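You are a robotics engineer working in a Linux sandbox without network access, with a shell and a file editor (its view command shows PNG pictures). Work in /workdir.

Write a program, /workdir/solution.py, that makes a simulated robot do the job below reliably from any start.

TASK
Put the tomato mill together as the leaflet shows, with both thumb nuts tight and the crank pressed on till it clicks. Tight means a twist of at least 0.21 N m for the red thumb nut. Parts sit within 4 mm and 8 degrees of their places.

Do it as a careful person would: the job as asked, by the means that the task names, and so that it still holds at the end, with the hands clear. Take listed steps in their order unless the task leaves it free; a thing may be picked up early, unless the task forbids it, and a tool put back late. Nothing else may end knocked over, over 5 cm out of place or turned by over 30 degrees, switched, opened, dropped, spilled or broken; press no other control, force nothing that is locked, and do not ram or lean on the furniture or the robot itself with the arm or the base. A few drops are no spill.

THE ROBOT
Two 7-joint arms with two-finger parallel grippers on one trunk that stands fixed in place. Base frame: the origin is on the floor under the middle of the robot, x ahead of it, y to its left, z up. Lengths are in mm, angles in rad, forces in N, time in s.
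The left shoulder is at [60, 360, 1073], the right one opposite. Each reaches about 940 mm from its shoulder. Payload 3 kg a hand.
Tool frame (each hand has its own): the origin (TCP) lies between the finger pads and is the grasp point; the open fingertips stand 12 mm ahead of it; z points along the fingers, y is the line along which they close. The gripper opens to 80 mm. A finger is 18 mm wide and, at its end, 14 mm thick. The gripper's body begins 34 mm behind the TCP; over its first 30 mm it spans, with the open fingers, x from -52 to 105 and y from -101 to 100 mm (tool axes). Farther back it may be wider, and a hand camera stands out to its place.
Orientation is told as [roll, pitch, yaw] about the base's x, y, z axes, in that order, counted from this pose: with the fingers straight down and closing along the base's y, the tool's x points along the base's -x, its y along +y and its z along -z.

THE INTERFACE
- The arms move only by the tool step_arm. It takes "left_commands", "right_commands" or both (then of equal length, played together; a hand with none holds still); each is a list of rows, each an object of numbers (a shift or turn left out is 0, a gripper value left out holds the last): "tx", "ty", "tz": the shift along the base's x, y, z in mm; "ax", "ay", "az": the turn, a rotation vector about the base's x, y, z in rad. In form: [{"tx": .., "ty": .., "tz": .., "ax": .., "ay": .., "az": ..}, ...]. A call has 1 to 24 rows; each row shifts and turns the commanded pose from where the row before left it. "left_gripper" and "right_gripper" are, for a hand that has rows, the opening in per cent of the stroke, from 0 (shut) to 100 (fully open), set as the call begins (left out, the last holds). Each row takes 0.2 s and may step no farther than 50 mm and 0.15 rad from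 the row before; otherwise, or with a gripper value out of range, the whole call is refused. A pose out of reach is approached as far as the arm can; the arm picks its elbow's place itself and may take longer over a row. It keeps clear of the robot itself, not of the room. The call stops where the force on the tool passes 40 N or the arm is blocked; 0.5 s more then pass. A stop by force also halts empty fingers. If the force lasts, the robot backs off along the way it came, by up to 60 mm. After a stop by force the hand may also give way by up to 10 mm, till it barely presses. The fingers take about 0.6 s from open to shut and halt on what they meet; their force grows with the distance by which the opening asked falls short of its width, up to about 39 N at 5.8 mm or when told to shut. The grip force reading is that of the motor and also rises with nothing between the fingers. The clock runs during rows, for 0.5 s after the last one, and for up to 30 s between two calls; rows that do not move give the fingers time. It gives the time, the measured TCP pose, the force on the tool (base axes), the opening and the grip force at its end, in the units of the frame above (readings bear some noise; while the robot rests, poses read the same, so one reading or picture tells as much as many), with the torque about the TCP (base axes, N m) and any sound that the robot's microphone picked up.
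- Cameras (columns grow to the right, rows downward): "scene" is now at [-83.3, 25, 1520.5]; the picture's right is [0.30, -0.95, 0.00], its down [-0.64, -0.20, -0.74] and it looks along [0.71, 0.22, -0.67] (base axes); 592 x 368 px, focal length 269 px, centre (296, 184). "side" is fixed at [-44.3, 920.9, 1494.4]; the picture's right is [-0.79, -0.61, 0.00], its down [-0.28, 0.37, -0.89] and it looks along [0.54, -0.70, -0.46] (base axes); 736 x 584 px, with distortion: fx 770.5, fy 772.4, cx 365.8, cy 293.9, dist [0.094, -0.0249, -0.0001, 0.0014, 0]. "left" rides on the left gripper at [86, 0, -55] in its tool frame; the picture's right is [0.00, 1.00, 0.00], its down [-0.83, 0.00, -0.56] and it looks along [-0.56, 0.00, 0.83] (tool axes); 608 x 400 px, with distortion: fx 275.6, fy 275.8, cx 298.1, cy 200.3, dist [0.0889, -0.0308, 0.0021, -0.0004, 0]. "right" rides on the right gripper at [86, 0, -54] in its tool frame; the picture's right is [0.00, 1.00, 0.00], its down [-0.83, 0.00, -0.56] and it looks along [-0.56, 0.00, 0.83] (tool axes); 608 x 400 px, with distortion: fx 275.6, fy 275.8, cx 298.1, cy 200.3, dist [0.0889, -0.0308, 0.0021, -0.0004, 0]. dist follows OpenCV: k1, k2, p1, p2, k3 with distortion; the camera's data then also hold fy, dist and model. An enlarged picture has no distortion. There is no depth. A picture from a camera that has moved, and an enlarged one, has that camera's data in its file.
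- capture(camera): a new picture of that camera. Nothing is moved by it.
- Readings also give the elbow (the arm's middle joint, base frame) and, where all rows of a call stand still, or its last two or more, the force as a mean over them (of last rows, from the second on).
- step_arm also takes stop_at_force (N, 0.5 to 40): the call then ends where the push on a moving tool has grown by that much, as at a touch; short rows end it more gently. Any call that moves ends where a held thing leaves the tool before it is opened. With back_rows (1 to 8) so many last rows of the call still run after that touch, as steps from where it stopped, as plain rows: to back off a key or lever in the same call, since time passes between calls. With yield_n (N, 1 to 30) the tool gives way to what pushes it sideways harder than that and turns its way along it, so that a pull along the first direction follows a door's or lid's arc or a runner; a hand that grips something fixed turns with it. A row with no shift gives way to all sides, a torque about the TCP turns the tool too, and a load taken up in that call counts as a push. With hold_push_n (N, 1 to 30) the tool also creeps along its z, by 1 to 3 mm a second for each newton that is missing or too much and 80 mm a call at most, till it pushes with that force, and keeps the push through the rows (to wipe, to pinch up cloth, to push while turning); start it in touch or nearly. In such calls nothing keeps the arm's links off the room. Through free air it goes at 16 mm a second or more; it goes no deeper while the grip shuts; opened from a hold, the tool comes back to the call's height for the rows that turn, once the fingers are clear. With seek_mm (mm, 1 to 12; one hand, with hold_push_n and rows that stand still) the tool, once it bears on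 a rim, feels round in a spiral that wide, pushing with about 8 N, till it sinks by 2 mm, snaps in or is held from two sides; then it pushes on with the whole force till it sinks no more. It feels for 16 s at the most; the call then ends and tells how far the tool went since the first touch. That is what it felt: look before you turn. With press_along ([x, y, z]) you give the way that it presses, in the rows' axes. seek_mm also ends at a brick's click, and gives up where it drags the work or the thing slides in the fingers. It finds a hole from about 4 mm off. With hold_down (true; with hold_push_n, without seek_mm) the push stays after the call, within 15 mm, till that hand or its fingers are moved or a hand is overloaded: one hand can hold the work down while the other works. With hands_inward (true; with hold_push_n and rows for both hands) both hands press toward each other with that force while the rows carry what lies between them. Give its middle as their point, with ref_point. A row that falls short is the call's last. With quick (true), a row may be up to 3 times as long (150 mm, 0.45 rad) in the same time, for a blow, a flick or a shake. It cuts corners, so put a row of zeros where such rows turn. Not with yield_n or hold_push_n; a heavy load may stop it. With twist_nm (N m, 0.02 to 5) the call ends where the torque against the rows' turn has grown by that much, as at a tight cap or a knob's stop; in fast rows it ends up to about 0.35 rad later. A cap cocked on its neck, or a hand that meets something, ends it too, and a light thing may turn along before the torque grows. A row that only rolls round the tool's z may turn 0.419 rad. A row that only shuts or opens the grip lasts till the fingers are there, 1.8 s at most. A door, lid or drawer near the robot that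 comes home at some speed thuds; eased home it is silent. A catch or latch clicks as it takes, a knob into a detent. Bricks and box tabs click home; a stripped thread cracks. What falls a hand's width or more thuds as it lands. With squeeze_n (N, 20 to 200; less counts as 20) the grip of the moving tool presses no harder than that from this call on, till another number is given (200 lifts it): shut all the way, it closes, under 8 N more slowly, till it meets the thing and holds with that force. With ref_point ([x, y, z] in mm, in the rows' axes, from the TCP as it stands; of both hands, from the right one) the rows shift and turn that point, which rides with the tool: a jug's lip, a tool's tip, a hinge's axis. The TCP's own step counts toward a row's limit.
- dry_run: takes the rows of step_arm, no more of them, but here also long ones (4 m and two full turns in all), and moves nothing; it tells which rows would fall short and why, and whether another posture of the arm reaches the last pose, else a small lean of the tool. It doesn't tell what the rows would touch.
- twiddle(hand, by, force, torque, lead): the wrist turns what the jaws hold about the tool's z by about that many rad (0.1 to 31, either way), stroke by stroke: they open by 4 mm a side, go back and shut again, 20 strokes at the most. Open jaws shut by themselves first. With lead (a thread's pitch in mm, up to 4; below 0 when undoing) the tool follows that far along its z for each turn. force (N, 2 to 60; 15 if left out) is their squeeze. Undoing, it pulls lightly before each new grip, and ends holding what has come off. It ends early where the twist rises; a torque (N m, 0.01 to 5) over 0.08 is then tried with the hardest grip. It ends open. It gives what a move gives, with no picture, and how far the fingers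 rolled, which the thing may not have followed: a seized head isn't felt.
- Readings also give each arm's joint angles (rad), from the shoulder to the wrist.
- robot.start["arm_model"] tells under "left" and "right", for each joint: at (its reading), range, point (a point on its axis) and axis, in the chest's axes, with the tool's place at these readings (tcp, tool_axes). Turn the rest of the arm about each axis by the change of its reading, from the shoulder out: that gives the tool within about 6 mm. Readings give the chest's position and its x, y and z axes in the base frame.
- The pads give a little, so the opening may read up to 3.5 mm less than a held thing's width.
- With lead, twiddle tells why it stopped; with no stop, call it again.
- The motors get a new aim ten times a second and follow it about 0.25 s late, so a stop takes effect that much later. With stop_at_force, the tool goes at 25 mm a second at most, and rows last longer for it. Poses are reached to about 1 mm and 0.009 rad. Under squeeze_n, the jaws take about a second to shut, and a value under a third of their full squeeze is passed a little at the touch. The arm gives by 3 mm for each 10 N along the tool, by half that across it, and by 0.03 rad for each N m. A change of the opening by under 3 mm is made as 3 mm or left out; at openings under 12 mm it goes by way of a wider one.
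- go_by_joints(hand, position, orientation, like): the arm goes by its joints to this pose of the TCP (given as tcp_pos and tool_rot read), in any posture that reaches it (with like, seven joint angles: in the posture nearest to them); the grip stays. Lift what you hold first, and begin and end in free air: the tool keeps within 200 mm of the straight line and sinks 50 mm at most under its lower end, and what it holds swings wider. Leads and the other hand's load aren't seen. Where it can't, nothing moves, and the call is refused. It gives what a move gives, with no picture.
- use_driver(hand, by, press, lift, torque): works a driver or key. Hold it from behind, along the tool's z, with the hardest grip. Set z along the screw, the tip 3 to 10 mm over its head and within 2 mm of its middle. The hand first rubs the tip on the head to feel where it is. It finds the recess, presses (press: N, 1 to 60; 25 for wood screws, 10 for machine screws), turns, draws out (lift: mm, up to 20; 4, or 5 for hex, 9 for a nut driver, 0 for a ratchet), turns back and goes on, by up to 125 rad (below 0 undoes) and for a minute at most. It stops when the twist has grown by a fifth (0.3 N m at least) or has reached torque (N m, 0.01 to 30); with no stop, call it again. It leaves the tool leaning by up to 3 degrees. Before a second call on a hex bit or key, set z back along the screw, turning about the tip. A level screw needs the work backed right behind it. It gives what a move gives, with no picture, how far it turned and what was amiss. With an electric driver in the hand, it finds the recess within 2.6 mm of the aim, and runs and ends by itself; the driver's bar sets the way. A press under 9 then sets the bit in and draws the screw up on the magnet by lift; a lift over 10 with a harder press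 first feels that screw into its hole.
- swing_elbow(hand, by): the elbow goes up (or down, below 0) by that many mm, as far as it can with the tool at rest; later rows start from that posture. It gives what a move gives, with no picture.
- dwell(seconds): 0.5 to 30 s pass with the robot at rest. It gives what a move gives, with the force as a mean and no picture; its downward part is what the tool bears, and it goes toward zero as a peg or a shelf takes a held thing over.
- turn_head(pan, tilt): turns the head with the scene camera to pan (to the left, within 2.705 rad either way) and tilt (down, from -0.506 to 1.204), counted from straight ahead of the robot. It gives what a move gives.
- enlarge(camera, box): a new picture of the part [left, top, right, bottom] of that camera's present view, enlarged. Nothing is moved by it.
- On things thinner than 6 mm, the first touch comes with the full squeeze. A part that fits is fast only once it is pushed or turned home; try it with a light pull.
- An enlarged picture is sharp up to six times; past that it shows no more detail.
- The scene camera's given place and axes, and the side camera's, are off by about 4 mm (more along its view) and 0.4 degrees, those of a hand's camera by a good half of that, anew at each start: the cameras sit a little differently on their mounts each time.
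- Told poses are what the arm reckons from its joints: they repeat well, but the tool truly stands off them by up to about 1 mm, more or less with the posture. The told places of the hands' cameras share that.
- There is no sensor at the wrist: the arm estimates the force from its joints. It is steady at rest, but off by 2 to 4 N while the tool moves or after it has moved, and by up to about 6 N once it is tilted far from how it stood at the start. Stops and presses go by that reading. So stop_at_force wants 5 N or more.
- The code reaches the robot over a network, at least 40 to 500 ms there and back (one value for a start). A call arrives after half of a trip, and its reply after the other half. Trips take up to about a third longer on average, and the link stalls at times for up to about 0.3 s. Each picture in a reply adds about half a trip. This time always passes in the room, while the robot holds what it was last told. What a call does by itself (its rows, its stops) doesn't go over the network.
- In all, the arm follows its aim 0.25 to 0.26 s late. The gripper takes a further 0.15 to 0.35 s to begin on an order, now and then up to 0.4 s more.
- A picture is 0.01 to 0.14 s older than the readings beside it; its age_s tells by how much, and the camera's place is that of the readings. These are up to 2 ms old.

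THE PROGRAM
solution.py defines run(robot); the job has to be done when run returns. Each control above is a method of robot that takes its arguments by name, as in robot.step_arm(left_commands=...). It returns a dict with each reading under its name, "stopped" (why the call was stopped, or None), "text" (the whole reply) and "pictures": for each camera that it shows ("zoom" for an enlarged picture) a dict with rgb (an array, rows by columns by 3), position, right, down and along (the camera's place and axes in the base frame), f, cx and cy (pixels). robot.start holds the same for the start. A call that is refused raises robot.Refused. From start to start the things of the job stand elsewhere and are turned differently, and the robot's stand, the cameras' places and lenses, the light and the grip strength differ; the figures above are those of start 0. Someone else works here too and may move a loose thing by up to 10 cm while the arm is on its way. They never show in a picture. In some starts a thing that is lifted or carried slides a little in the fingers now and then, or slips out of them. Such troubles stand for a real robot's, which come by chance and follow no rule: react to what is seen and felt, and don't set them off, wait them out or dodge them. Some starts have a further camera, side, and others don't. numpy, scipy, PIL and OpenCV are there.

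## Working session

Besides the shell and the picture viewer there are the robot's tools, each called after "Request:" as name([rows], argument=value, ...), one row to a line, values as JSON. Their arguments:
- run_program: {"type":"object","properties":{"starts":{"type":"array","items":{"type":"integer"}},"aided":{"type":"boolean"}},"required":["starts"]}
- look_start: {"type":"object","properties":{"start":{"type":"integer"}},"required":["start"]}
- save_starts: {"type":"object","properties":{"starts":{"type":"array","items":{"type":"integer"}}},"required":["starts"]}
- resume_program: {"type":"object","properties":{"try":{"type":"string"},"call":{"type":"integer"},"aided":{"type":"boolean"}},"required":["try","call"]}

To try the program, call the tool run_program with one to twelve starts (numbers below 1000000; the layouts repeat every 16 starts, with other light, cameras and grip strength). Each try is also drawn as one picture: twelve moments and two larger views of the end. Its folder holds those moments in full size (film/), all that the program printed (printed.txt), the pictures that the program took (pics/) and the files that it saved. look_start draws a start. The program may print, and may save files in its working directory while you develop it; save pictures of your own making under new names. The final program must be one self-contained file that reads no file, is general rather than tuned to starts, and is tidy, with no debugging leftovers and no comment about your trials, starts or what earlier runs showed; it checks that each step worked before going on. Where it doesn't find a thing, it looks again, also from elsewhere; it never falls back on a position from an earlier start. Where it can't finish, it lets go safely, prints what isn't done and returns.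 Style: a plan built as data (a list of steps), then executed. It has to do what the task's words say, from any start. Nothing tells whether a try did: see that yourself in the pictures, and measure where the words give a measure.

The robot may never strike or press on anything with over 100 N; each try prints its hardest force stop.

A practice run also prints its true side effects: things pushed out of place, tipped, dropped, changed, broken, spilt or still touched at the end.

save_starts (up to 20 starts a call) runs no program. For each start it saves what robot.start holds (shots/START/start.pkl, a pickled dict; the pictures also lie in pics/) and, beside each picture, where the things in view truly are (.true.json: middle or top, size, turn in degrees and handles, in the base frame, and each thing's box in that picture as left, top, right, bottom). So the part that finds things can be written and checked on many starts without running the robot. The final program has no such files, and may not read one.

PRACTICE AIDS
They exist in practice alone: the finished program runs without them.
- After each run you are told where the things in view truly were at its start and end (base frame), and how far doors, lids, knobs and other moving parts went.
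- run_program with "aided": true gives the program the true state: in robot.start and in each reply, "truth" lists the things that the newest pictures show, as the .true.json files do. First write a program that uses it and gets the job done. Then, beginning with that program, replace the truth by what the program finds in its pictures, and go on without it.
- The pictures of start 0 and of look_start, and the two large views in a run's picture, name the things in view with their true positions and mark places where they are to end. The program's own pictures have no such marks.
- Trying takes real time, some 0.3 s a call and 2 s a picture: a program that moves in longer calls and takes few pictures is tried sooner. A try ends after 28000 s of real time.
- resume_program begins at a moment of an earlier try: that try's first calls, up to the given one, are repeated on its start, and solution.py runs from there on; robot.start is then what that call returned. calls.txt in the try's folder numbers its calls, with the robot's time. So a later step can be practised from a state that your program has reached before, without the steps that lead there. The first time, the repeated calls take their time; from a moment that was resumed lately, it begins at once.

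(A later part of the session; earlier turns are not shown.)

```bash
cd /workdir && cmp solution.py /tmp/final_v5.py && wc -l solution.py && ls
```

```text
1859 solution.py
__pycache__
build.sh
data
dev
pics
runs
shots
solution.py
src
start0
truth.py
```

Request:
run_program(starts=[372,373,374,375,376,377,378,379])

```text
start 372: the program ran to its end; ended at 1565 s after 753 calls; force stops 0; side effects: none; picture: runs/064_start372/film.png
truly, at the start (base frame, mm): tomato mill bowl middle [701.0, 30.0, 829.0], turned -90.0 degrees; sieve disc middle [545.0, 299.0, 763.0], turned -160.0 degrees; mill rotor middle [815.0, 247.0, 800.0], turned 5.0 degrees; short spring middle [789.0, 422.0, 771.0], turned -143.0 degrees; cross bar middle [795.0, -270.0, 764.0], turned -90.0 degrees; bearing bush middle [822.0, 362.0, 761.0], turned 48.0 degrees; red thumb nut middle [578.0, -188.0, 762.0], turned 80.0 degrees; red thumb nut middle [518.0, -152.0, 755.0], turned -90.0 degrees; mill crank middle [573.0, -290.0, 767.0], turned -114.0 degrees; grey prep board middle [695.0, 30.0, 754.0], turned -90.0 degrees
truly, at the end (base frame, mm): tomato mill bowl middle [701.0, 30.0, 829.0], turned -91.0 degrees; sieve disc middle [730.0, 30.0, 825.0], turned -102.0 degrees; mill rotor middle [729.0, 27.0, 872.0], turned -90.0 degrees; short spring middle [730.0, 28.0, 872.0], turned 113.0 degrees; cross bar middle [730.0, 29.0, 891.0], turned -91.0 degrees; bearing bush middle [729.0, 27.0, 897.0], turned -69.0 degrees; red thumb nut middle [732.0, 139.0, 902.0], turned -68.0 degrees; red thumb nut middle [727.0, -81.0, 902.0], turned -157.0 degrees; mill crank middle [729.0, -7.0, 927.0], turned -89.0 degrees
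The mill is put together.

start 373: the program ran to its end; ended at 1473 s after 752 calls; force stops 0; side effects: none; picture: runs/064_start373/film.png
truly, at the start (base frame, mm): tomato mill bowl middle [584.0, -52.0, 824.0], turned 177.0 degrees; sieve disc middle [595.0, 254.0, 763.0], turned -90.0 degrees; mill rotor middle [672.0, 412.0, 800.0], turned 160.0 degrees; short spring middle [539.0, 376.0, 771.0], turned -14.0 degrees; cross bar middle [771.0, -295.0, 764.0], turned -90.0 degrees; bearing bush middle [783.0, 405.0, 761.0], turned 120.0 degrees; red thumb nut middle [529.0, -321.0, 762.0], turned -12.0 degrees; red thumb nut middle [604.0, -281.0, 762.0], turned -151.0 degrees; mill crank middle [613.0, -353.0, 767.0], turned 37.0 degrees
truly, at the end (base frame, mm): tomato mill bowl middle [581.0, -53.0, 824.0], turned 178.0 degrees; sieve disc middle [580.0, -82.0, 821.0], turned -122.0 degrees; mill rotor middle [575.0, -79.0, 867.0], turned 178.0 degrees; short spring middle [574.0, -78.0, 867.0], turned 10.0 degrees; cross bar middle [575.0, -79.0, 887.0], turned -2.0 degrees; bearing bush middle [573.0, -78.0, 892.0], turned 2.0 degrees; red thumb nut middle [465.0, -75.0, 889.0], turned -96.0 degrees; red thumb nut middle [684.0, -83.0, 906.0], turned -93.0 degrees; mill crank middle [538.0, -75.0, 920.0], turned 177.0 degrees
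The mill is put together.

start 374: the program ran to its end; ended at 1450 s after 751 calls; force stops 0; side effects: none; picture: runs/064_start374/film.png
truly, at the start (base frame, mm): tomato mill bowl middle [551.0, -20.0, 829.0], turned -90.0 degrees; sieve disc middle [441.0, 214.0, 763.0], turned -20.0 degrees; mill rotor middle [700.0, 329.0, 803.0], turned 42.0 degrees; short spring middle [696.0, 235.0, 771.0], turned 7.0 degrees; cross bar middle [645.0, -320.0, 764.0], turned -90.0 degrees; bearing bush middle [489.0, 322.0, 761.0], turned -22.0 degrees; red thumb nut middle [535.0, -194.0, 762.0], turned 167.0 degrees; red thumb nut middle [387.0, -203.0, 762.0], turned 10.0 degrees; mill crank middle [381.0, -267.0, 760.0], turned -134.0 degrees; grey prep board middle [545.0, -20.0, 754.0], turned -90.0 degrees
truly, at the end (base frame, mm): tomato mill bowl middle [550.0, -20.0, 829.0], turned -91.0 degrees; sieve disc middle [579.0, -20.0, 825.0], turned 68.0 degrees; mill rotor middle [579.0, -22.0, 871.0], turned -92.0 degrees; short spring middle [579.0, -22.0, 871.0], turned -80.0 degrees; cross bar middle [579.0, -21.0, 891.0], turned -91.0 degrees; bearing bush middle [579.0, -21.0, 897.0], turned 87.0 degrees; red thumb nut middle [578.0, -131.0, 902.0], turned 23.0 degrees; red thumb nut middle [581.0, 89.0, 902.0], turned 166.0 degrees; mill crank middle [578.0, -55.0, 928.0], turned -92.0 degrees
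The mill is put together.

start 375: the program ran to its end; ended at 1528 s after 767 calls; force stops 0; side effects: none; picture: runs/064_start375/film.png
truly, at the start (base frame, mm): tomato mill bowl middle [494.0, 11.0, 829.0], turned -91.0 degrees; sieve disc middle [372.0, 248.0, 763.0], turned 25.0 degrees; mill rotor middle [676.0, 237.0, 793.0], turned 110.0 degrees; short spring middle [394.0, 357.0, 771.0], turned 10.0 degrees; cross bar middle [584.0, -290.0, 764.0], turned -91.0 degrees; bearing bush middle [615.0, 339.0, 761.0], turned 162.0 degrees; red thumb nut middle [498.0, -153.0, 762.0], turned -119.0 degrees; red thumb nut middle [523.0, -239.0, 762.0], turned -177.0 degrees; mill crank middle [438.0, -321.0, 767.0], turned -151.0 degrees; leaflet middle [806.0, -210.0, 873.0], turned -91.0 degrees; grey prep board middle [488.0, 11.0, 754.0], turned -91.0 degrees
truly, at the end (base frame, mm): tomato mill bowl middle [494.0, 11.0, 829.0], turned -91.0 degrees; sieve disc middle [523.0, 11.0, 825.0], turned -128.0 degrees; mill rotor middle [524.0, 9.0, 871.0], turned -91.0 degrees; short spring middle [524.0, 9.0, 871.0], turned 169.0 degrees; cross bar middle [523.0, 11.0, 891.0], turned -91.0 degrees; bearing bush middle [523.0, 10.0, 897.0], turned 146.0 degrees; red thumb nut middle [521.0, -100.0, 902.0], turned -169.0 degrees; red thumb nut middle [525.0, 120.0, 902.0], turned 45.0 degrees; mill crank middle [523.0, -24.0, 928.0], turned -91.0 degrees
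The mill is put together.

start 376: the program ran to its end; ended at 1548 s after 847 calls; force stops 0; side effects: none; picture: runs/064_start376/film.png
truly, at the start (base frame, mm): tomato mill bowl middle [545.0, 42.0, 829.0], turned -90.0 degrees; sieve disc middle [385.0, 275.0, 763.0], turned -27.0 degrees; mill rotor middle [694.0, 261.0, 798.0], turned 76.0 degrees; short spring middle [687.0, 369.0, 771.0], turned -14.0 degrees; cross bar middle [641.0, -257.0, 764.0], turned -90.0 degrees; bearing bush middle [390.0, 378.0, 761.0], turned 9.0 degrees; red thumb nut middle [451.0, -296.0, 762.0], turned -15.0 degrees; red thumb nut middle [531.0, -266.0, 762.0], turned -34.0 degrees; mill crank middle [430.0, -221.0, 767.0], turned -55.0 degrees; grey prep board middle [539.0, 42.0, 754.0], turned -90.0 degrees
truly, at the end (base frame, mm): tomato mill bowl middle [545.0, 42.0, 829.0], turned -90.0 degrees; sieve disc middle [575.0, 42.0, 825.0], turned 77.0 degrees; mill rotor middle [576.0, 41.0, 871.0], turned -92.0 degrees; short spring middle [576.0, 40.0, 871.0], turned -113.0 degrees; cross bar middle [575.0, 43.0, 891.0], turned -90.0 degrees; bearing bush middle [575.0, 42.0, 897.0], turned 22.0 degrees; red thumb nut middle [575.0, 152.0, 902.0], turned -63.0 degrees; red thumb nut middle [574.0, -68.0, 902.0], turned -120.0 degrees; mill crank middle [575.0, 8.0, 928.0], turned -91.0 degrees
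second nut: the second nut has slipped out
The mill is put together.

start 377: the program ran to its end; ended at 2026 s after 1193 calls; force stops 1, the hardest at 40 N; side effects: none; picture: runs/064_start377/film.png
truly, at the start (base frame, mm): tomato mill bowl middle [525.0, 47.0, 829.0], turned 175.0 degrees; sieve disc middle [491.0, 307.0, 763.0], turned -168.0 degrees; mill rotor middle [697.0, 415.0, 802.0], turned -23.0 degrees; short spring middle [498.0, 411.0, 771.0], turned -64.0 degrees; cross bar middle [677.0, -270.0, 764.0], turned -90.0 degrees; bearing bush middle [687.0, 287.0, 761.0], turned -59.0 degrees; red thumb nut middle [529.0, -338.0, 762.0], turned -102.0 degrees; red thumb nut middle [468.0, -296.0, 762.0], turned 129.0 degrees; mill crank middle [536.0, -194.0, 767.0], turned -36.0 degrees; grey prep board middle [579.0, 30.0, 754.0], turned -90.0 degrees
truly, at the end (base frame, mm): tomato mill bowl middle [525.0, 94.0, 829.0], turned 175.0 degrees; sieve disc middle [523.0, 64.0, 825.0], turned -163.0 degrees; mill rotor middle [521.0, 64.0, 871.0], turned 178.0 degrees; short spring middle [522.0, 64.0, 871.0], turned 110.0 degrees; cross bar middle [523.0, 65.0, 891.0], turned -5.0 degrees; bearing bush middle [522.0, 64.0, 897.0], turned 150.0 degrees; red thumb nut middle [413.0, 74.0, 902.0], turned 167.0 degrees; red thumb nut middle [632.0, 56.0, 902.0], turned 90.0 degrees; mill crank middle [489.0, 67.0, 928.0], turned 176.0 degrees
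disc: the disc has slipped out
rotor: the rotor has slipped out
second nut: the second nut is not where it was
crank: the crank has slipped out
The mill is put together.

start 378: the program ran to its end; ended at 1746 s after 769 calls; force stops 0; side effects: none; picture: runs/064_start378/film.png
truly, at the start (base frame, mm): tomato mill bowl middle [533.0, -29.0, 829.0], turned -88.0 degrees; sieve disc middle [383.0, 347.0, 763.0], turned -74.0 degrees; mill rotor middle [699.0, 269.0, 794.0], turned -125.0 degrees; short spring middle [637.0, 369.0, 771.0], turned 59.0 degrees; cross bar middle [636.0, -327.0, 764.0], turned -88.0 degrees; bearing bush middle [635.0, 133.0, 761.0], turned -177.0 degrees; red thumb nut middle [507.0, -204.0, 762.0], turned -117.0 degrees; red thumb nut middle [554.0, -405.0, 762.0], turned -101.0 degrees; mill crank middle [475.0, -324.0, 767.0], turned 43.0 degrees; grey prep board middle [527.0, -30.0, 754.0], turned -88.0 degrees
truly, at the end (base frame, mm): tomato mill bowl middle [533.0, -29.0, 829.0], turned -89.0 degrees; sieve disc middle [562.0, -28.0, 825.0], turned -177.0 degrees; mill rotor middle [562.0, -28.0, 871.0], turned -89.0 degrees; short spring middle [561.0, -28.0, 871.0], turned -37.0 degrees; cross bar middle [562.0, -28.0, 891.0], turned -89.0 degrees; bearing bush middle [562.0, -27.0, 896.0], turned -157.0 degrees; red thumb nut middle [564.0, -139.0, 902.0], turned -141.0 degrees; red thumb nut middle [560.0, 81.0, 902.0], turned -85.0 degrees; mill crank middle [563.0, -61.0, 928.0], turned -88.0 degrees
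The mill is put together.

start 379: the program ran to its end; ended at 1511 s after 751 calls; force stops 0; side effects: none; picture: runs/064_start379/film.png
truly, at the start (base frame, mm): tomato mill bowl middle [492.0, -31.0, 829.0], turned -91.0 degrees; sieve disc middle [346.0, 247.0, 763.0], turned 94.0 degrees; mill rotor middle [690.0, 355.0, 786.0], turned 85.0 degrees; short spring middle [369.0, 148.0, 771.0], turned 122.0 degrees; cross bar middle [581.0, -333.0, 764.0], turned -91.0 degrees; bearing bush middle [538.0, 385.0, 761.0], turned 175.0 degrees; red thumb nut middle [464.0, -202.0, 762.0], turned 63.0 degrees; red thumb nut middle [456.0, -295.0, 762.0], turned -14.0 degrees; mill crank middle [489.0, -404.0, 767.0], turned 155.0 degrees; leaflet middle [833.0, -260.0, 873.0], turned -93.0 degrees
truly, at the end (base frame, mm): tomato mill bowl middle [492.0, -32.0, 829.0], turned -92.0 degrees; sieve disc middle [521.0, -33.0, 825.0], turned 135.0 degrees; mill rotor middle [522.0, -34.0, 871.0], turned -95.0 degrees; short spring middle [522.0, -34.0, 871.0], turned 130.0 degrees; cross bar middle [521.0, -33.0, 891.0], turned -92.0 degrees; bearing bush middle [522.0, -34.0, 897.0], turned -115.0 degrees; red thumb nut middle [525.0, 77.0, 902.0], turned 71.0 degrees; red thumb nut middle [517.0, -143.0, 902.0], turned -116.0 degrees; mill crank middle [520.0, -68.0, 928.0], turned -94.0 degrees
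The mill is put together.
```

View /workdir/runs/064_start373/film.png

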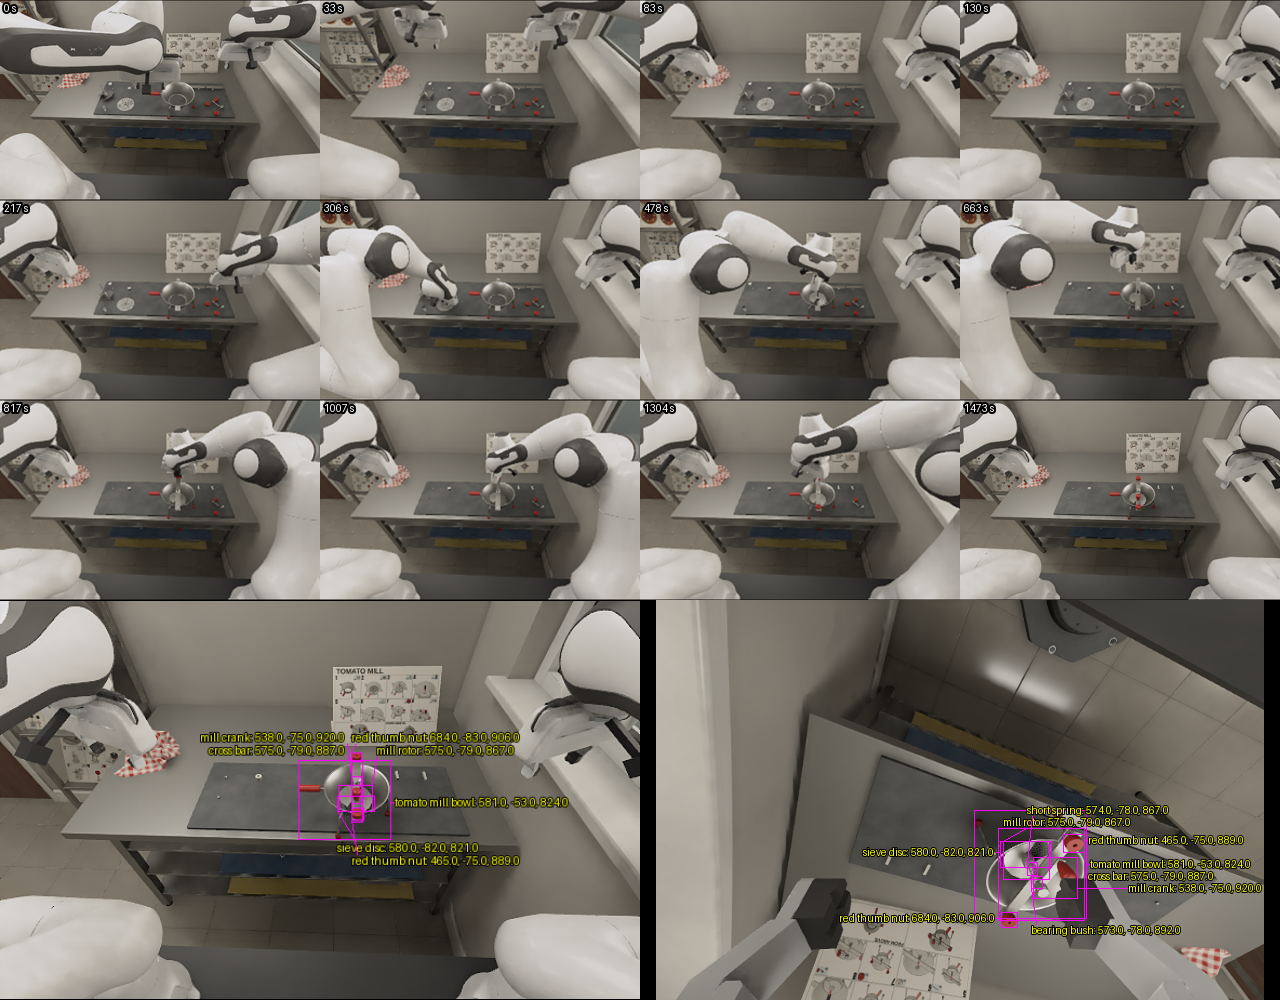

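View /workdir/runs/064_start377/film.png

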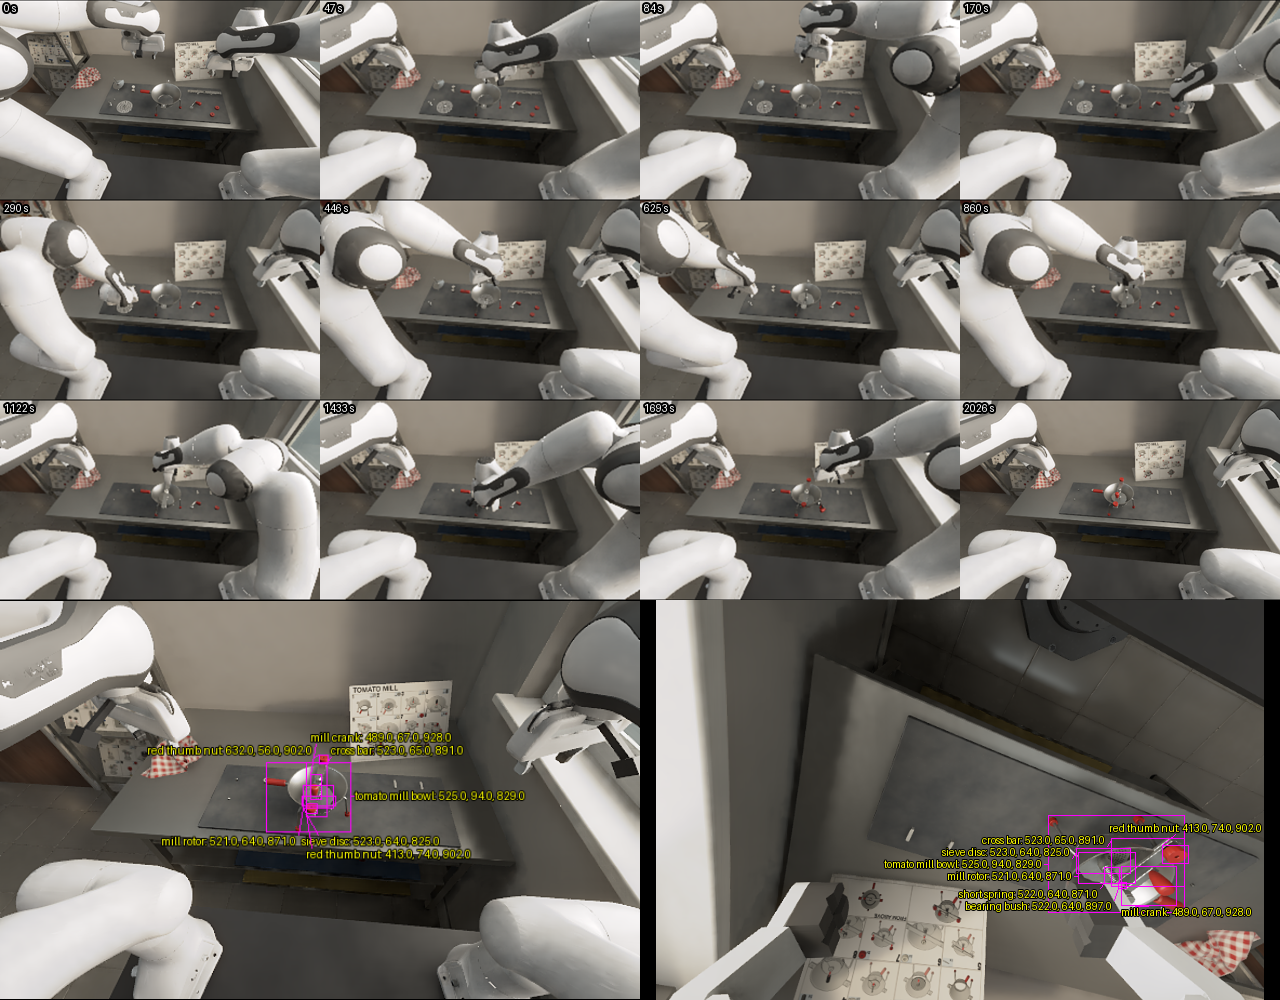

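```bash
cd /workdir; ls runs/064_start373 runs/064_start377; cat runs/064_start377/printed.txt; head -5 runs/064_start377/calls.txt; grep -n -i "stop" runs/064_start377/calls.txt | head -20
```

```text
runs/064_start373:
calls.txt
film
film.png
pics
printed.txt
solution.py

runs/064_start377:
calls.txt
film
film.png
pics
printed.txt
solution.py
disc: the disc has slipped out
rotor: the rotor has slipped out
second nut: the second nut is not where it was
crank: the crank has slipped out
The mill is put together.
1 1.6 s step_arm
2 3.2 s step_arm
3 4.3 s dwell
4 4.4 s enlarge
5 5.5 s dwell
```

```bash
cd /workdir && ls runs/064_start377/film; awk '{print}' runs/064_start377/calls.txt | grep -v -E "step_arm|dwell|enlarge|dry_run" | tail -70 | tr '\n' ';'; echo; sed -n 1,400p src/i_job.py
```

```text
00_0s.png
01_47s.png
02_84s.png
03_170s.png
04_290s.png
05_446s.png
06_625s.png
07_860s.png
08_1122s.png
09_1433s.png
10_1693s.png
11_2026s.png
770 1245.0 s go_by_joints;774 1251.3 s go_by_joints;777 1255.7 s go_by_joints;781 1261.1 s go_by_joints;784 1265.4 s go_by_joints;806 1281.8 s go_by_joints;827 1299.0 s go_by_joints;828 1300.7 s go_by_joints;832 1306.0 s go_by_joints;836 1312.0 s go_by_joints;839 1316.3 s go_by_joints;842 1323.7 s go_by_joints;845 1329.7 s go_by_joints;848 1333.7 s go_by_joints;853 1340.9 s go_by_joints;866 1358.6 s go_by_joints;878 1433.2 s twiddle;880 1498.6 s twiddle;882 1526.3 s twiddle;910 1566.8 s go_by_joints;914 1573.0 s go_by_joints;917 1577.1 s go_by_joints;920 1581.3 s go_by_joints;923 1584.9 s go_by_joints;927 1590.1 s go_by_joints;931 1600.3 s go_by_joints;943 1620.8 s go_by_joints;948 1637.8 s go_by_joints;952 1644.4 s go_by_joints;956 1651.6 s go_by_joints;959 1656.6 s go_by_joints;962 1661.2 s go_by_joints;965 1666.3 s go_by_joints;968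 1669.4 s go_by_joints;973 1676.5 s go_by_joints;986 1693.4 s go_by_joints;988 1697.3 s go_by_joints;992 1704.5 s go_by_joints;995 1708.9 s go_by_joints;1016 1724.1 s go_by_joints;1037 1755.0 s go_by_joints;1038 1756.7 s go_by_joints;1043 1763.0 s go_by_joints;1048 1776.2 s go_by_joints;1049 1778.7 s go_by_joints;1064 1801.4 s go_by_joints;1068 1808.2 s go_by_joints;1071 1813.4 s go_by_joints;1072 1815.7 s go_by_joints;1076 1820.9 s go_by_joints;1081 1836.2 s go_by_joints;1094 1853.4 s go_by_joints;1099 1869.2 s go_by_joints;1103 1875.8 s go_by_joints;1108 1888.2 s go_by_joints;1121 1911.1 s go_by_joints;1126 1927.6 s go_by_joints;1130 1934.0 s go_by_joints;1134 1941.3 s go_by_joints;1137 1946.3 s go_by_joints;1140 1951.2 s go_by_joints;1143 1956.2 s go_by_joints;1146 1959.3 s go_by_joints;1151 1966.7 s go_by_joints;1164 1984.4 s go_by_joints;1180 2004.3 s go_by_joints;1184 2011.7 s go_by_joints;1187 2015.5 s go_by_joints;1190 2019.7 s go_by_joints;1193 2025.7 s go_by_joints;
# ---------------------------------------------------------------- fastening

THREAD, PITCH, TIGHT = 6.0, 1.0, 0.3  # how far a nut runs down its stud, how far a turn, and the twist to aim at
CATCH = 1.5  # how far the crank sinks as it clicks


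def screw_down(arm):
    """Run the nut between the jaws down its stud; tells whether it has proved tight.

    The twist reads roughly and a proof can drag the mill round, so a second stop at that twist is proof enough."""
    to_go, stops = (THREAD / PITCH + 0.4) * 2 * math.pi, 0
    for _ in range(8):
        reply = arm.twiddle(by=float(np.clip(to_go, 3.0, 20.0)), lead=PITCH, torque=TIGHT)
        to_go -= reply['fingers rolled']
        if reply['stopped']:
            if 'twist' not in reply['stopped']:
                break
            stops += 1
            if arm.proof_twist(TIGHT) > TIGHT - 0.05 or stops > 1:
                return True
    return False


def press_on(arm):
    """Press the crank between the jaws down its shaft; tells whether it was heard to click."""
    for push in (26.0, 30.0, 30.0):
        arm.play([{}] * 10, hold_push_n=push)
        if arm.reply.get('heard') in ('snap', 'click'):
            return True
    return False


# ---------------------------------------------------------------- handling

ATTEMPTS = 20
HOPS = [radius * R @ X for radius, count in ((0.0, 1), (1.2, 5), (2.3, 8)) for R in spins(np.eye(3), count)]


@dataclass
class Mark:
    """A feature of the mill that a part goes onto: whose it is, its shape, and its top in that thing's frame."""
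    owner: str
    mesh: Mesh
    top: tuple


def sighted_top(mark, T, views):
    """Where the lines of sight to a mark meet, with its owner near pose T; the last view counts most."""
    top, weights, pull, count = apply(T, mark.top), 0.05 * np.eye(3), np.zeros(3), 0
    for view in views:
        seen, sure = fit(mark.mesh, T, [view], (1.5,) * 3, (0.003,) * 3, about=mark.top)
        if sure > SURE:
            ray = unit(top - view.eye)
            weight = (np.eye(3) - np.outer(ray, ray)) * (2 if view is views[-1] else 1)
            weights, pull, count = weights + weight, pull + weight @ (apply(seen, mark.top) - top), count + 1
    if 2 * count < max(len(views), 1):
        raise Setback(f'the {mark.owner} is not where it was')
    return top + np.linalg.solve(weights, pull)


def clamped(load):
    """The load as flat pads leave it: in the middle between them, and square to them."""
    T, hold = load.pose @ load.hold.frame, load.hold
    side = unit(Y - T[:3, 2] * T[1, 2]) if hold.round else T[:3, 1] * np.sign(T[1, 1])
    middle = apply(T, Z * np.clip(inverse(T)[2, 3], *hold.span))
    return replace(load, pose=nudged(load.pose, np.r_[-middle[1] * Y, rotvec(swing(side, Y))], middle))


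class Job(Bench):
    """The handling of the parts."""

    def __init__(self, robot):
        super().__init__(robot)
        self.fast, self.tried = set(), []

    def sight_marks(self, arm, marks, facing):
        """The tops of the marks for this arm, seen from just above the first with the hand facing three ways."""
        space, boxes, views = self.space(), hand_boxes(STROKE), [[] for _ in marks]
        tops = [apply(self.poses[mark.owner], mark.top) for mark in marks]
        yaw = math.atan2(-facing[1, 0], -facing[0, 0])
        for sides in ((1.5, 0.8, 2.3), (-1.5, -0.8, -2.3), (0.0, 0.4, -0.4)):
            poses = (pose(tops[0] + rise * Z, heading(yaw + side)) for rise in (32, 55, 80) for side in sides)
            over = next((T for T in poses if space.effort(arm, [T], boxes, 14.0) is not None), None)
            if over is None:
                continue
            self.travel(arm, over)
            for mark, top, seen in zip(marks, tops, views):
                if arm.sees(top):
                    view = arm.zoom(top - 8 * Z, 20)
                    view.hidden_by = view.hand + self.solids(mark.owner)
                    seen += [view] * (len(view.outline(mark.mesh, self.poses[mark.owner], 100)[0]) > 25)
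        return [sighted_top(mark, self.poses[mark.owner], seen) for mark, seen in zip(marks, views)]

    def confirm(self, arm, name, within):
        """Check with one view that a thing has stayed where it was; gives the shift that the view suggests."""
        mesh, T = MESHES[kind_of(name)], self.poses[name]
        view = arm.zoom(apply(T, mesh.middle), mesh.radius + 10)
        view.hidden_by = view.hand + self.solids(name)
        seen, sure = fit(mesh, T, [view], (1.5, 1.5, 0.3), (0.3 / mesh.radius,) * 3)
        shift = apply(seen, mesh.middle) - apply(T, mesh.middle)
        if sure < SURE or np.linalg.norm(shift) > within:
            raise Setback(f'the {name} is not where it was')
        return shift

    def grip(self, move):
        """Close the pads on a part where it lies."""
        arm, name = move.arm, move.load.name
        arm.jaws(move.opening)
        self.travel(arm, move.load.pick @ pose(-STANDOFF * Z))
        shift = self.confirm(arm, name, 4.0)
        goal, T = shifted(move.load.pick, shift), shifted(self.poses[name], shift)
        if not arm.follow([goal @ pose(-22 * Z)], 5.0, stop_at_force=TOUCH):
            arm.home_in(goal @ pose(-22 * Z))
            arm.advance(22 * goal[:3, 2], 3.0)
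        if arm.is_at(goal, 4.0):
            arm.jaws(0)
            arm.load = clamped(replace(move.load, pose=inverse(arm.tool) @ T))
        if not arm.holds():
            arm.load = None
            arm.jaws(move.opening)
            arm.follow([goal @ pose(-STANDOFF * Z)], 12.0)
            raise Setback(f'the fingers did not get the {name}')
        del self.poses[name]
        self.overview = None

    def take(self, move):
        """Grip a part and lift it: straight up, or the way the hand came if there is no room above."""
        self.grip(move)
        arm = move.arm
        free = self.space().line_is_free(arm.aim, 30 * Z, hand_boxes(arm.gap), SNUG / 2)
        arm.follow([shifted(arm.aim, 30 * (Z if free else -arm.aim[:3, 2]))], 8.0)
        arm.check_load()

    def sight_load(self, arm):
        """Find how the load sits between the pads."""
        load = arm.load
        mesh, pinch = MESHES[kind_of(load.name)], inverse(load.pose)[:3, 3]
        view = arm.zoom(apply(arm.tool @ load.pose, mesh.middle), min(mesh.radius, 70) + 8)
        view.hidden_by = view.hand[:1]
        (T, sure), (slid, surer) = (fit(mesh, view.tool @ load.pose, [view], (slip, 0.3, slip),
                                        (0.01, swivel, 0.01), view.tool, pinch)
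                                    for slip, swivel in ((0.8, 0.015), (5.0, 0.125)))
        if max(sure, surer) < SURE:
            raise Setback(f'the {load.name} does not sit well in the hand')
        load.pose = inverse(view.tool) @ (slid if surer > sure + 0.05 else T)

    def release(self, arm):
        """Count the load among the things that lie still."""
        if arm.load:
            self.poses[arm.load.name], arm.load = arm.tool @ arm.load.pose, None

    def let_go(self, arm):
        """Open the jaws and draw the hand back."""
        self.release(arm)
        arm.jaws(arm.gap + 11)
        arm.follow([arm.aim @ pose(-STANDOFF * Z)], 12.0)

    def set_down(self, arm, leave):
        self.travel(arm, shifted(leave, 30 * Z))
        arm.advance(leave[:3, 3] - arm.tool[:3, 3], 2.5)
        arm.check_load()
        self.let_go(arm)

    def mount(self, step, move):
        """Take a part, bring it over its place and lower it on."""
        arm, planned = move.arm, inverse(self.poses['bowl']) @ move.leave
        self.locate('bowl', arm)
        bowl, height = self.poses['bowl'], (planned @ move.load.pose)[2, 3]
        tops = self.sight_marks(arm, step.marks, bowl @ planned) if step.marks else [apply(bowl, STUD_TOP * Z)]
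        up, along = bowl[:3, 2], None
        if len(tops) == 3:
            tops, along = [tops[0], (tops[1] + tops[2]) / 2], unit(tops[2] - tops[1])
        seat = tops[-1] + up * (height + step.sink - apply(inverse(bowl), tops[-1])[2])
        self.take(move)
        self.travel(arm, bowl @ shifted(planned, (CLEAR - height) * Z))
        self.sight_load(arm)
        if askew(arm.load) > step.askew + 0.08:
            raise Setback(f'the {step.name} has turned in the hand')
        self.confirm(arm, 'bowl', 4.0)
        held = arm.tool @ arm.load.pose
        R = swing(held[:3, 2], up) @ held[:3, :3]
        if along is not None:
            along = along - up * (along @ up)
            R = swing(R[:, 0], along * np.sign(R[:, 0] @ along)) @ R
        for top in tops:
            self.enter(arm, pose(top, R), top is not tops[0])
        self.lower(arm, pose(seat, R))

    def enter(self, arm, T, threaded):
        """Bring the load to just above pose T: across and then down, or, if it is lined up on the shaft, down first."""
        tool, up = T @ pose(2.5 * Z) @ inverse(arm.load.pose), T[:3, 2]
        if threaded:
            self.lower(arm, arm.tool @ arm.load.pose @ pose(Z * (up @ (tool - arm.tool)[:3, 3])))
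        stopped = arm.follow([shifted(tool, up * (up @ (arm.aim - tool)[:3, 3])), tool], 4.0, stop_at_force=TOUCH)
        arm.check_load()
        if stopped:
            raise Setback(f'the {arm.load.name} caught on its way down')
        arm.home_in(tool, arm.load.pose[:3, 3])

    def lower(self, arm, T):
        """Lower the load to pose T; while it bears on a rim, lift it and try again a little to one side."""
        def short():
            return up @ (arm.tool @ arm.load.pose - T)[:3, 3]

        up, start = T[:3, 2], arm.aim
        for hop in HOPS:
            if hop.any():
                lifted = shifted(arm.aim, 2.5 * up)
                arm.follow([lifted, shifted(start, hop + up * (up @ (lifted - start)[:3, 3]))], 2.5)
            arm.advance(-max(short(), 0.0) * up, 2.0)
            arm.check_load()
            if short() < 2.5:
                return
        raise Setback(f'the {arm.load.name} does not go down')

    def finish(self, step, arm):
        """Fasten the load, if the step asks for that, and leave it."""
        self.release(arm)
        if step.fasten and step.fasten(arm):
            self.fast.add(step.name)
        self.let_go(arm)
        if step.fasten:
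            self.locate('bowl', arm)

    def carry(self, step, move):
        """Make a move, which counts as tried from then on."""
        self.tried.append(move)
        if move.fits:
            self.mount(step, move)
            self.finish(step, move.arm)
        else:
            self.take(move)
            self.set_down(move.arm, move.leave)

    def offset(self, step):
        """A part's pose as seen from its seat."""
        return inverse(self.poses['bowl'] @ pose(step.seat)) @ self.poses[step.name]

    def seated(self, step, above=0.0):
        """Whether a part is on its seat, or straight over it by no more than above."""
        off = self.offset(step)
        across = abs(off[1, 0]) if step.name == 'bar' else 0.0
        return (np.linalg.norm(off[:2, 3]) < 7.0 and -3.0 < off[2, 3] < 3.0 + above
                and angle_between(off[:3, 2], Z) < 0.11 and across < 0.03)

    def take_hold(self, name, askew_by):
        """Grip a thing that is not to be lifted, with the fingers no more than that far askew; gives the arm."""
        move = best_move(self.space(name), self.arms, name, self.poses[name],
                         lambda load: askew(load) < askew_by and load.hold is HOLDS[kind_of(name)][0],
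                         lambda arm, load: (0.0, None), [])
        if move is None:
            raise Setback(f'no hand can get at the {name}')
        self.grip(move)
        return move.arm

    def slide_mill(self, name):
        """Slide the mill by its handle, away from a part that lies too near it to be taken."""
        bowl, shift = self.poses['bowl'], None
        loose = {part: apply(T, MESHES[kind_of(part)].middle) for part, T in self.poses.items()
                 if part in PARTS and not self.on_mill(part)}
        if name in loose and np.linalg.norm(flat(loose[name] - bowl[:3, 3])) < 230:
            shift = way_to_slide(self.space('bowl', *self.fitted), bowl, list(loose.values()))
        if shift is None:
            raise Setback(f'no hand can get at the {name}')
        arm = self.take_hold('bowl', 0.5)
        self.poses['bowl'], arm.load, start = bowl, None, arm.tool
        arm.follow([shifted(arm.aim, shift)], 2.0)
        self.place('bowl', shifted(bowl, (arm.tool - start)[:3, 3]))
        self.let_go(arm)
        self.locate('bowl', arm)

    def make_room(self, step):
        """Clear away a loose part that lies against the step's own, or else the mill."""
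        other = self.neighbour(step.name)
        if other:
            self.locate(other)
        move = other and relay(self, other, self.arms, self.tried)
        if move:
            self.carry(step, move)
        else:
            self.slide_mill(step.name)

    def attempt(self, step):
        """Look at a part, and tick it off if it is home; else make the next move with it."""
        self.locate(step.name, seat=self.poses['bowl'] @ pose(step.seat))
        if not self.on_mill(step.name):
            self.fast.discard(step.name)
        if step.name in self.fast and not self.seated(step):
            self.locate('bowl', self.other(self.witness))
            raise Setback(f'the {step.name} is fast but does not look seated')
        if self.seated(step) and (step.name in self.fast or not step.fasten):
            self.fitted.append(step.name)
        elif step.fasten and self.seated(step, step.sink):
            self.finish(step, self.take_hold(step.name, 0.01))
        elif move := choose_move(self, step, self.tried):
            self.carry(step, move)
        else:
            self.make_room(step)

    def put_aside(self, arm):
        """Set a hand's load down on a clear spot, or else back where it lay."""
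        space, load = self.space(), arm.load
        spots = free_spots(space, self.poses['board'], kind_of(load.name), arm, arm)
        found = setting_down(space, arm, load, [load.pose[:3, 2], load.up], spots)
        self.set_down(arm, found[1] if found else load.pick)

    def free_hands(self):
        """Put aside what is still held, or failing that put it down on whatever is under it."""
        for arm in self.arms:
            for _ in range(3):
                with suppress(Setback):
                    if arm.load:
                        self.put_aside(arm)
            if arm.load:
                arm.advance(Z * (BOARD_TOP - BOARD_THICKNESS - arm.tool[2, 3]), 4.0)
                self.let_go(arm)

    def carry_out(self, plan):
        """Work through the plan; gives the steps that are left undone."""
        for step in plan:
            self.tried = []
            for _ in range(ATTEMPTS):
                try:
                    self.attempt(step)
                except (Setback, self.robot.Refused) as setback:
                    print(f'{step.name}: {setback}')
                    self.free_hands()
                    with suppress(Setback):
                        self.locate('bowl')
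                if step.name in self.fitted:
                    break
            else:
                break
        return [step for step in plan if step.name not in self.fitted]


# ---------------------------------------------------------------- the plan

@dataclass
class Step:
    """One part to fit: its seat in the bowl's frame, and the marks that it goes over in turn."""
    name: str
    seat: tuple
    marks: list
    fasten: object = None  # what makes it fast
    sink: float = 0.0  # how far it goes down as it is made fast
    askew: float = 0.0  # how far the fingers may lean from the part's upright
    fall: float = 0.0  # how far above its seat it may be let go, where the hand has no room lower down
    facing: float = 0.0  # what it is worth to have it point the way the leaflet draws it


HUB = Mark('disc', Mesh(lathe([(11, 3.2), (11, 17.1), (10.1, 18), (5.5, 18), (4.6, 17.1), (4.6, 0)], hollow=True)),
           (0, 0, 18))
SHAFT = Mark('rotor', Mesh(rotor_core()[2]), (0, 0, ROTOR_LENGTH))
BAR_HOLE = Mark('bar', Mesh(bar_solids()[2]), (0, 0, 5))
STUDS = [Mark('bowl', Mesh(stud(side)), (side * STUD_X, 0, STUD_TOP)) for side in (-1, 1)]

PLAN = [
    Step('disc', (0, 0, SEAT), [], fall=26),
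    Step('rotor', (0, 0, ROTOR_FOOT), [HUB], askew=0.96, facing=1.0),
    Step('spring', (0, 0, ROTOR_FOOT + 33), [SHAFT], askew=0.52, fall=8),
    Step('bar', (0, 0, EAR), [SHAFT, *STUDS]),
    Step('bush', (0, 0, EAR), [SHAFT, BAR_HOLE], askew=0.35),
    Step('first nut', (-STUD_X, 0, BAR_TOP), STUDS[:1], screw_down, THREAD),
    Step('second nut', (STUD_X, 0, BAR_TOP), STUDS[1:], screw_down, THREAD),
    Step('crank', (0, 0, ROTOR_FOOT + ROTOR_LENGTH - 15), [SHAFT], press_on, CATCH, facing=2.0),
]


def run(robot):
    job, undone = Job(robot), PLAN
    try:
        job.survey()
        undone = job.carry_out(PLAN)
    except (Setback, robot.Refused) as setback:
        print(setback)
    if 'board' in job.poses:
        for arm in job.arms:
            with suppress(Setback, robot.Refused):
                job.park(arm)
    print('Not fitted: ' + ', '.join(step.name for step in undone) if undone else 'The mill is put together.')
```

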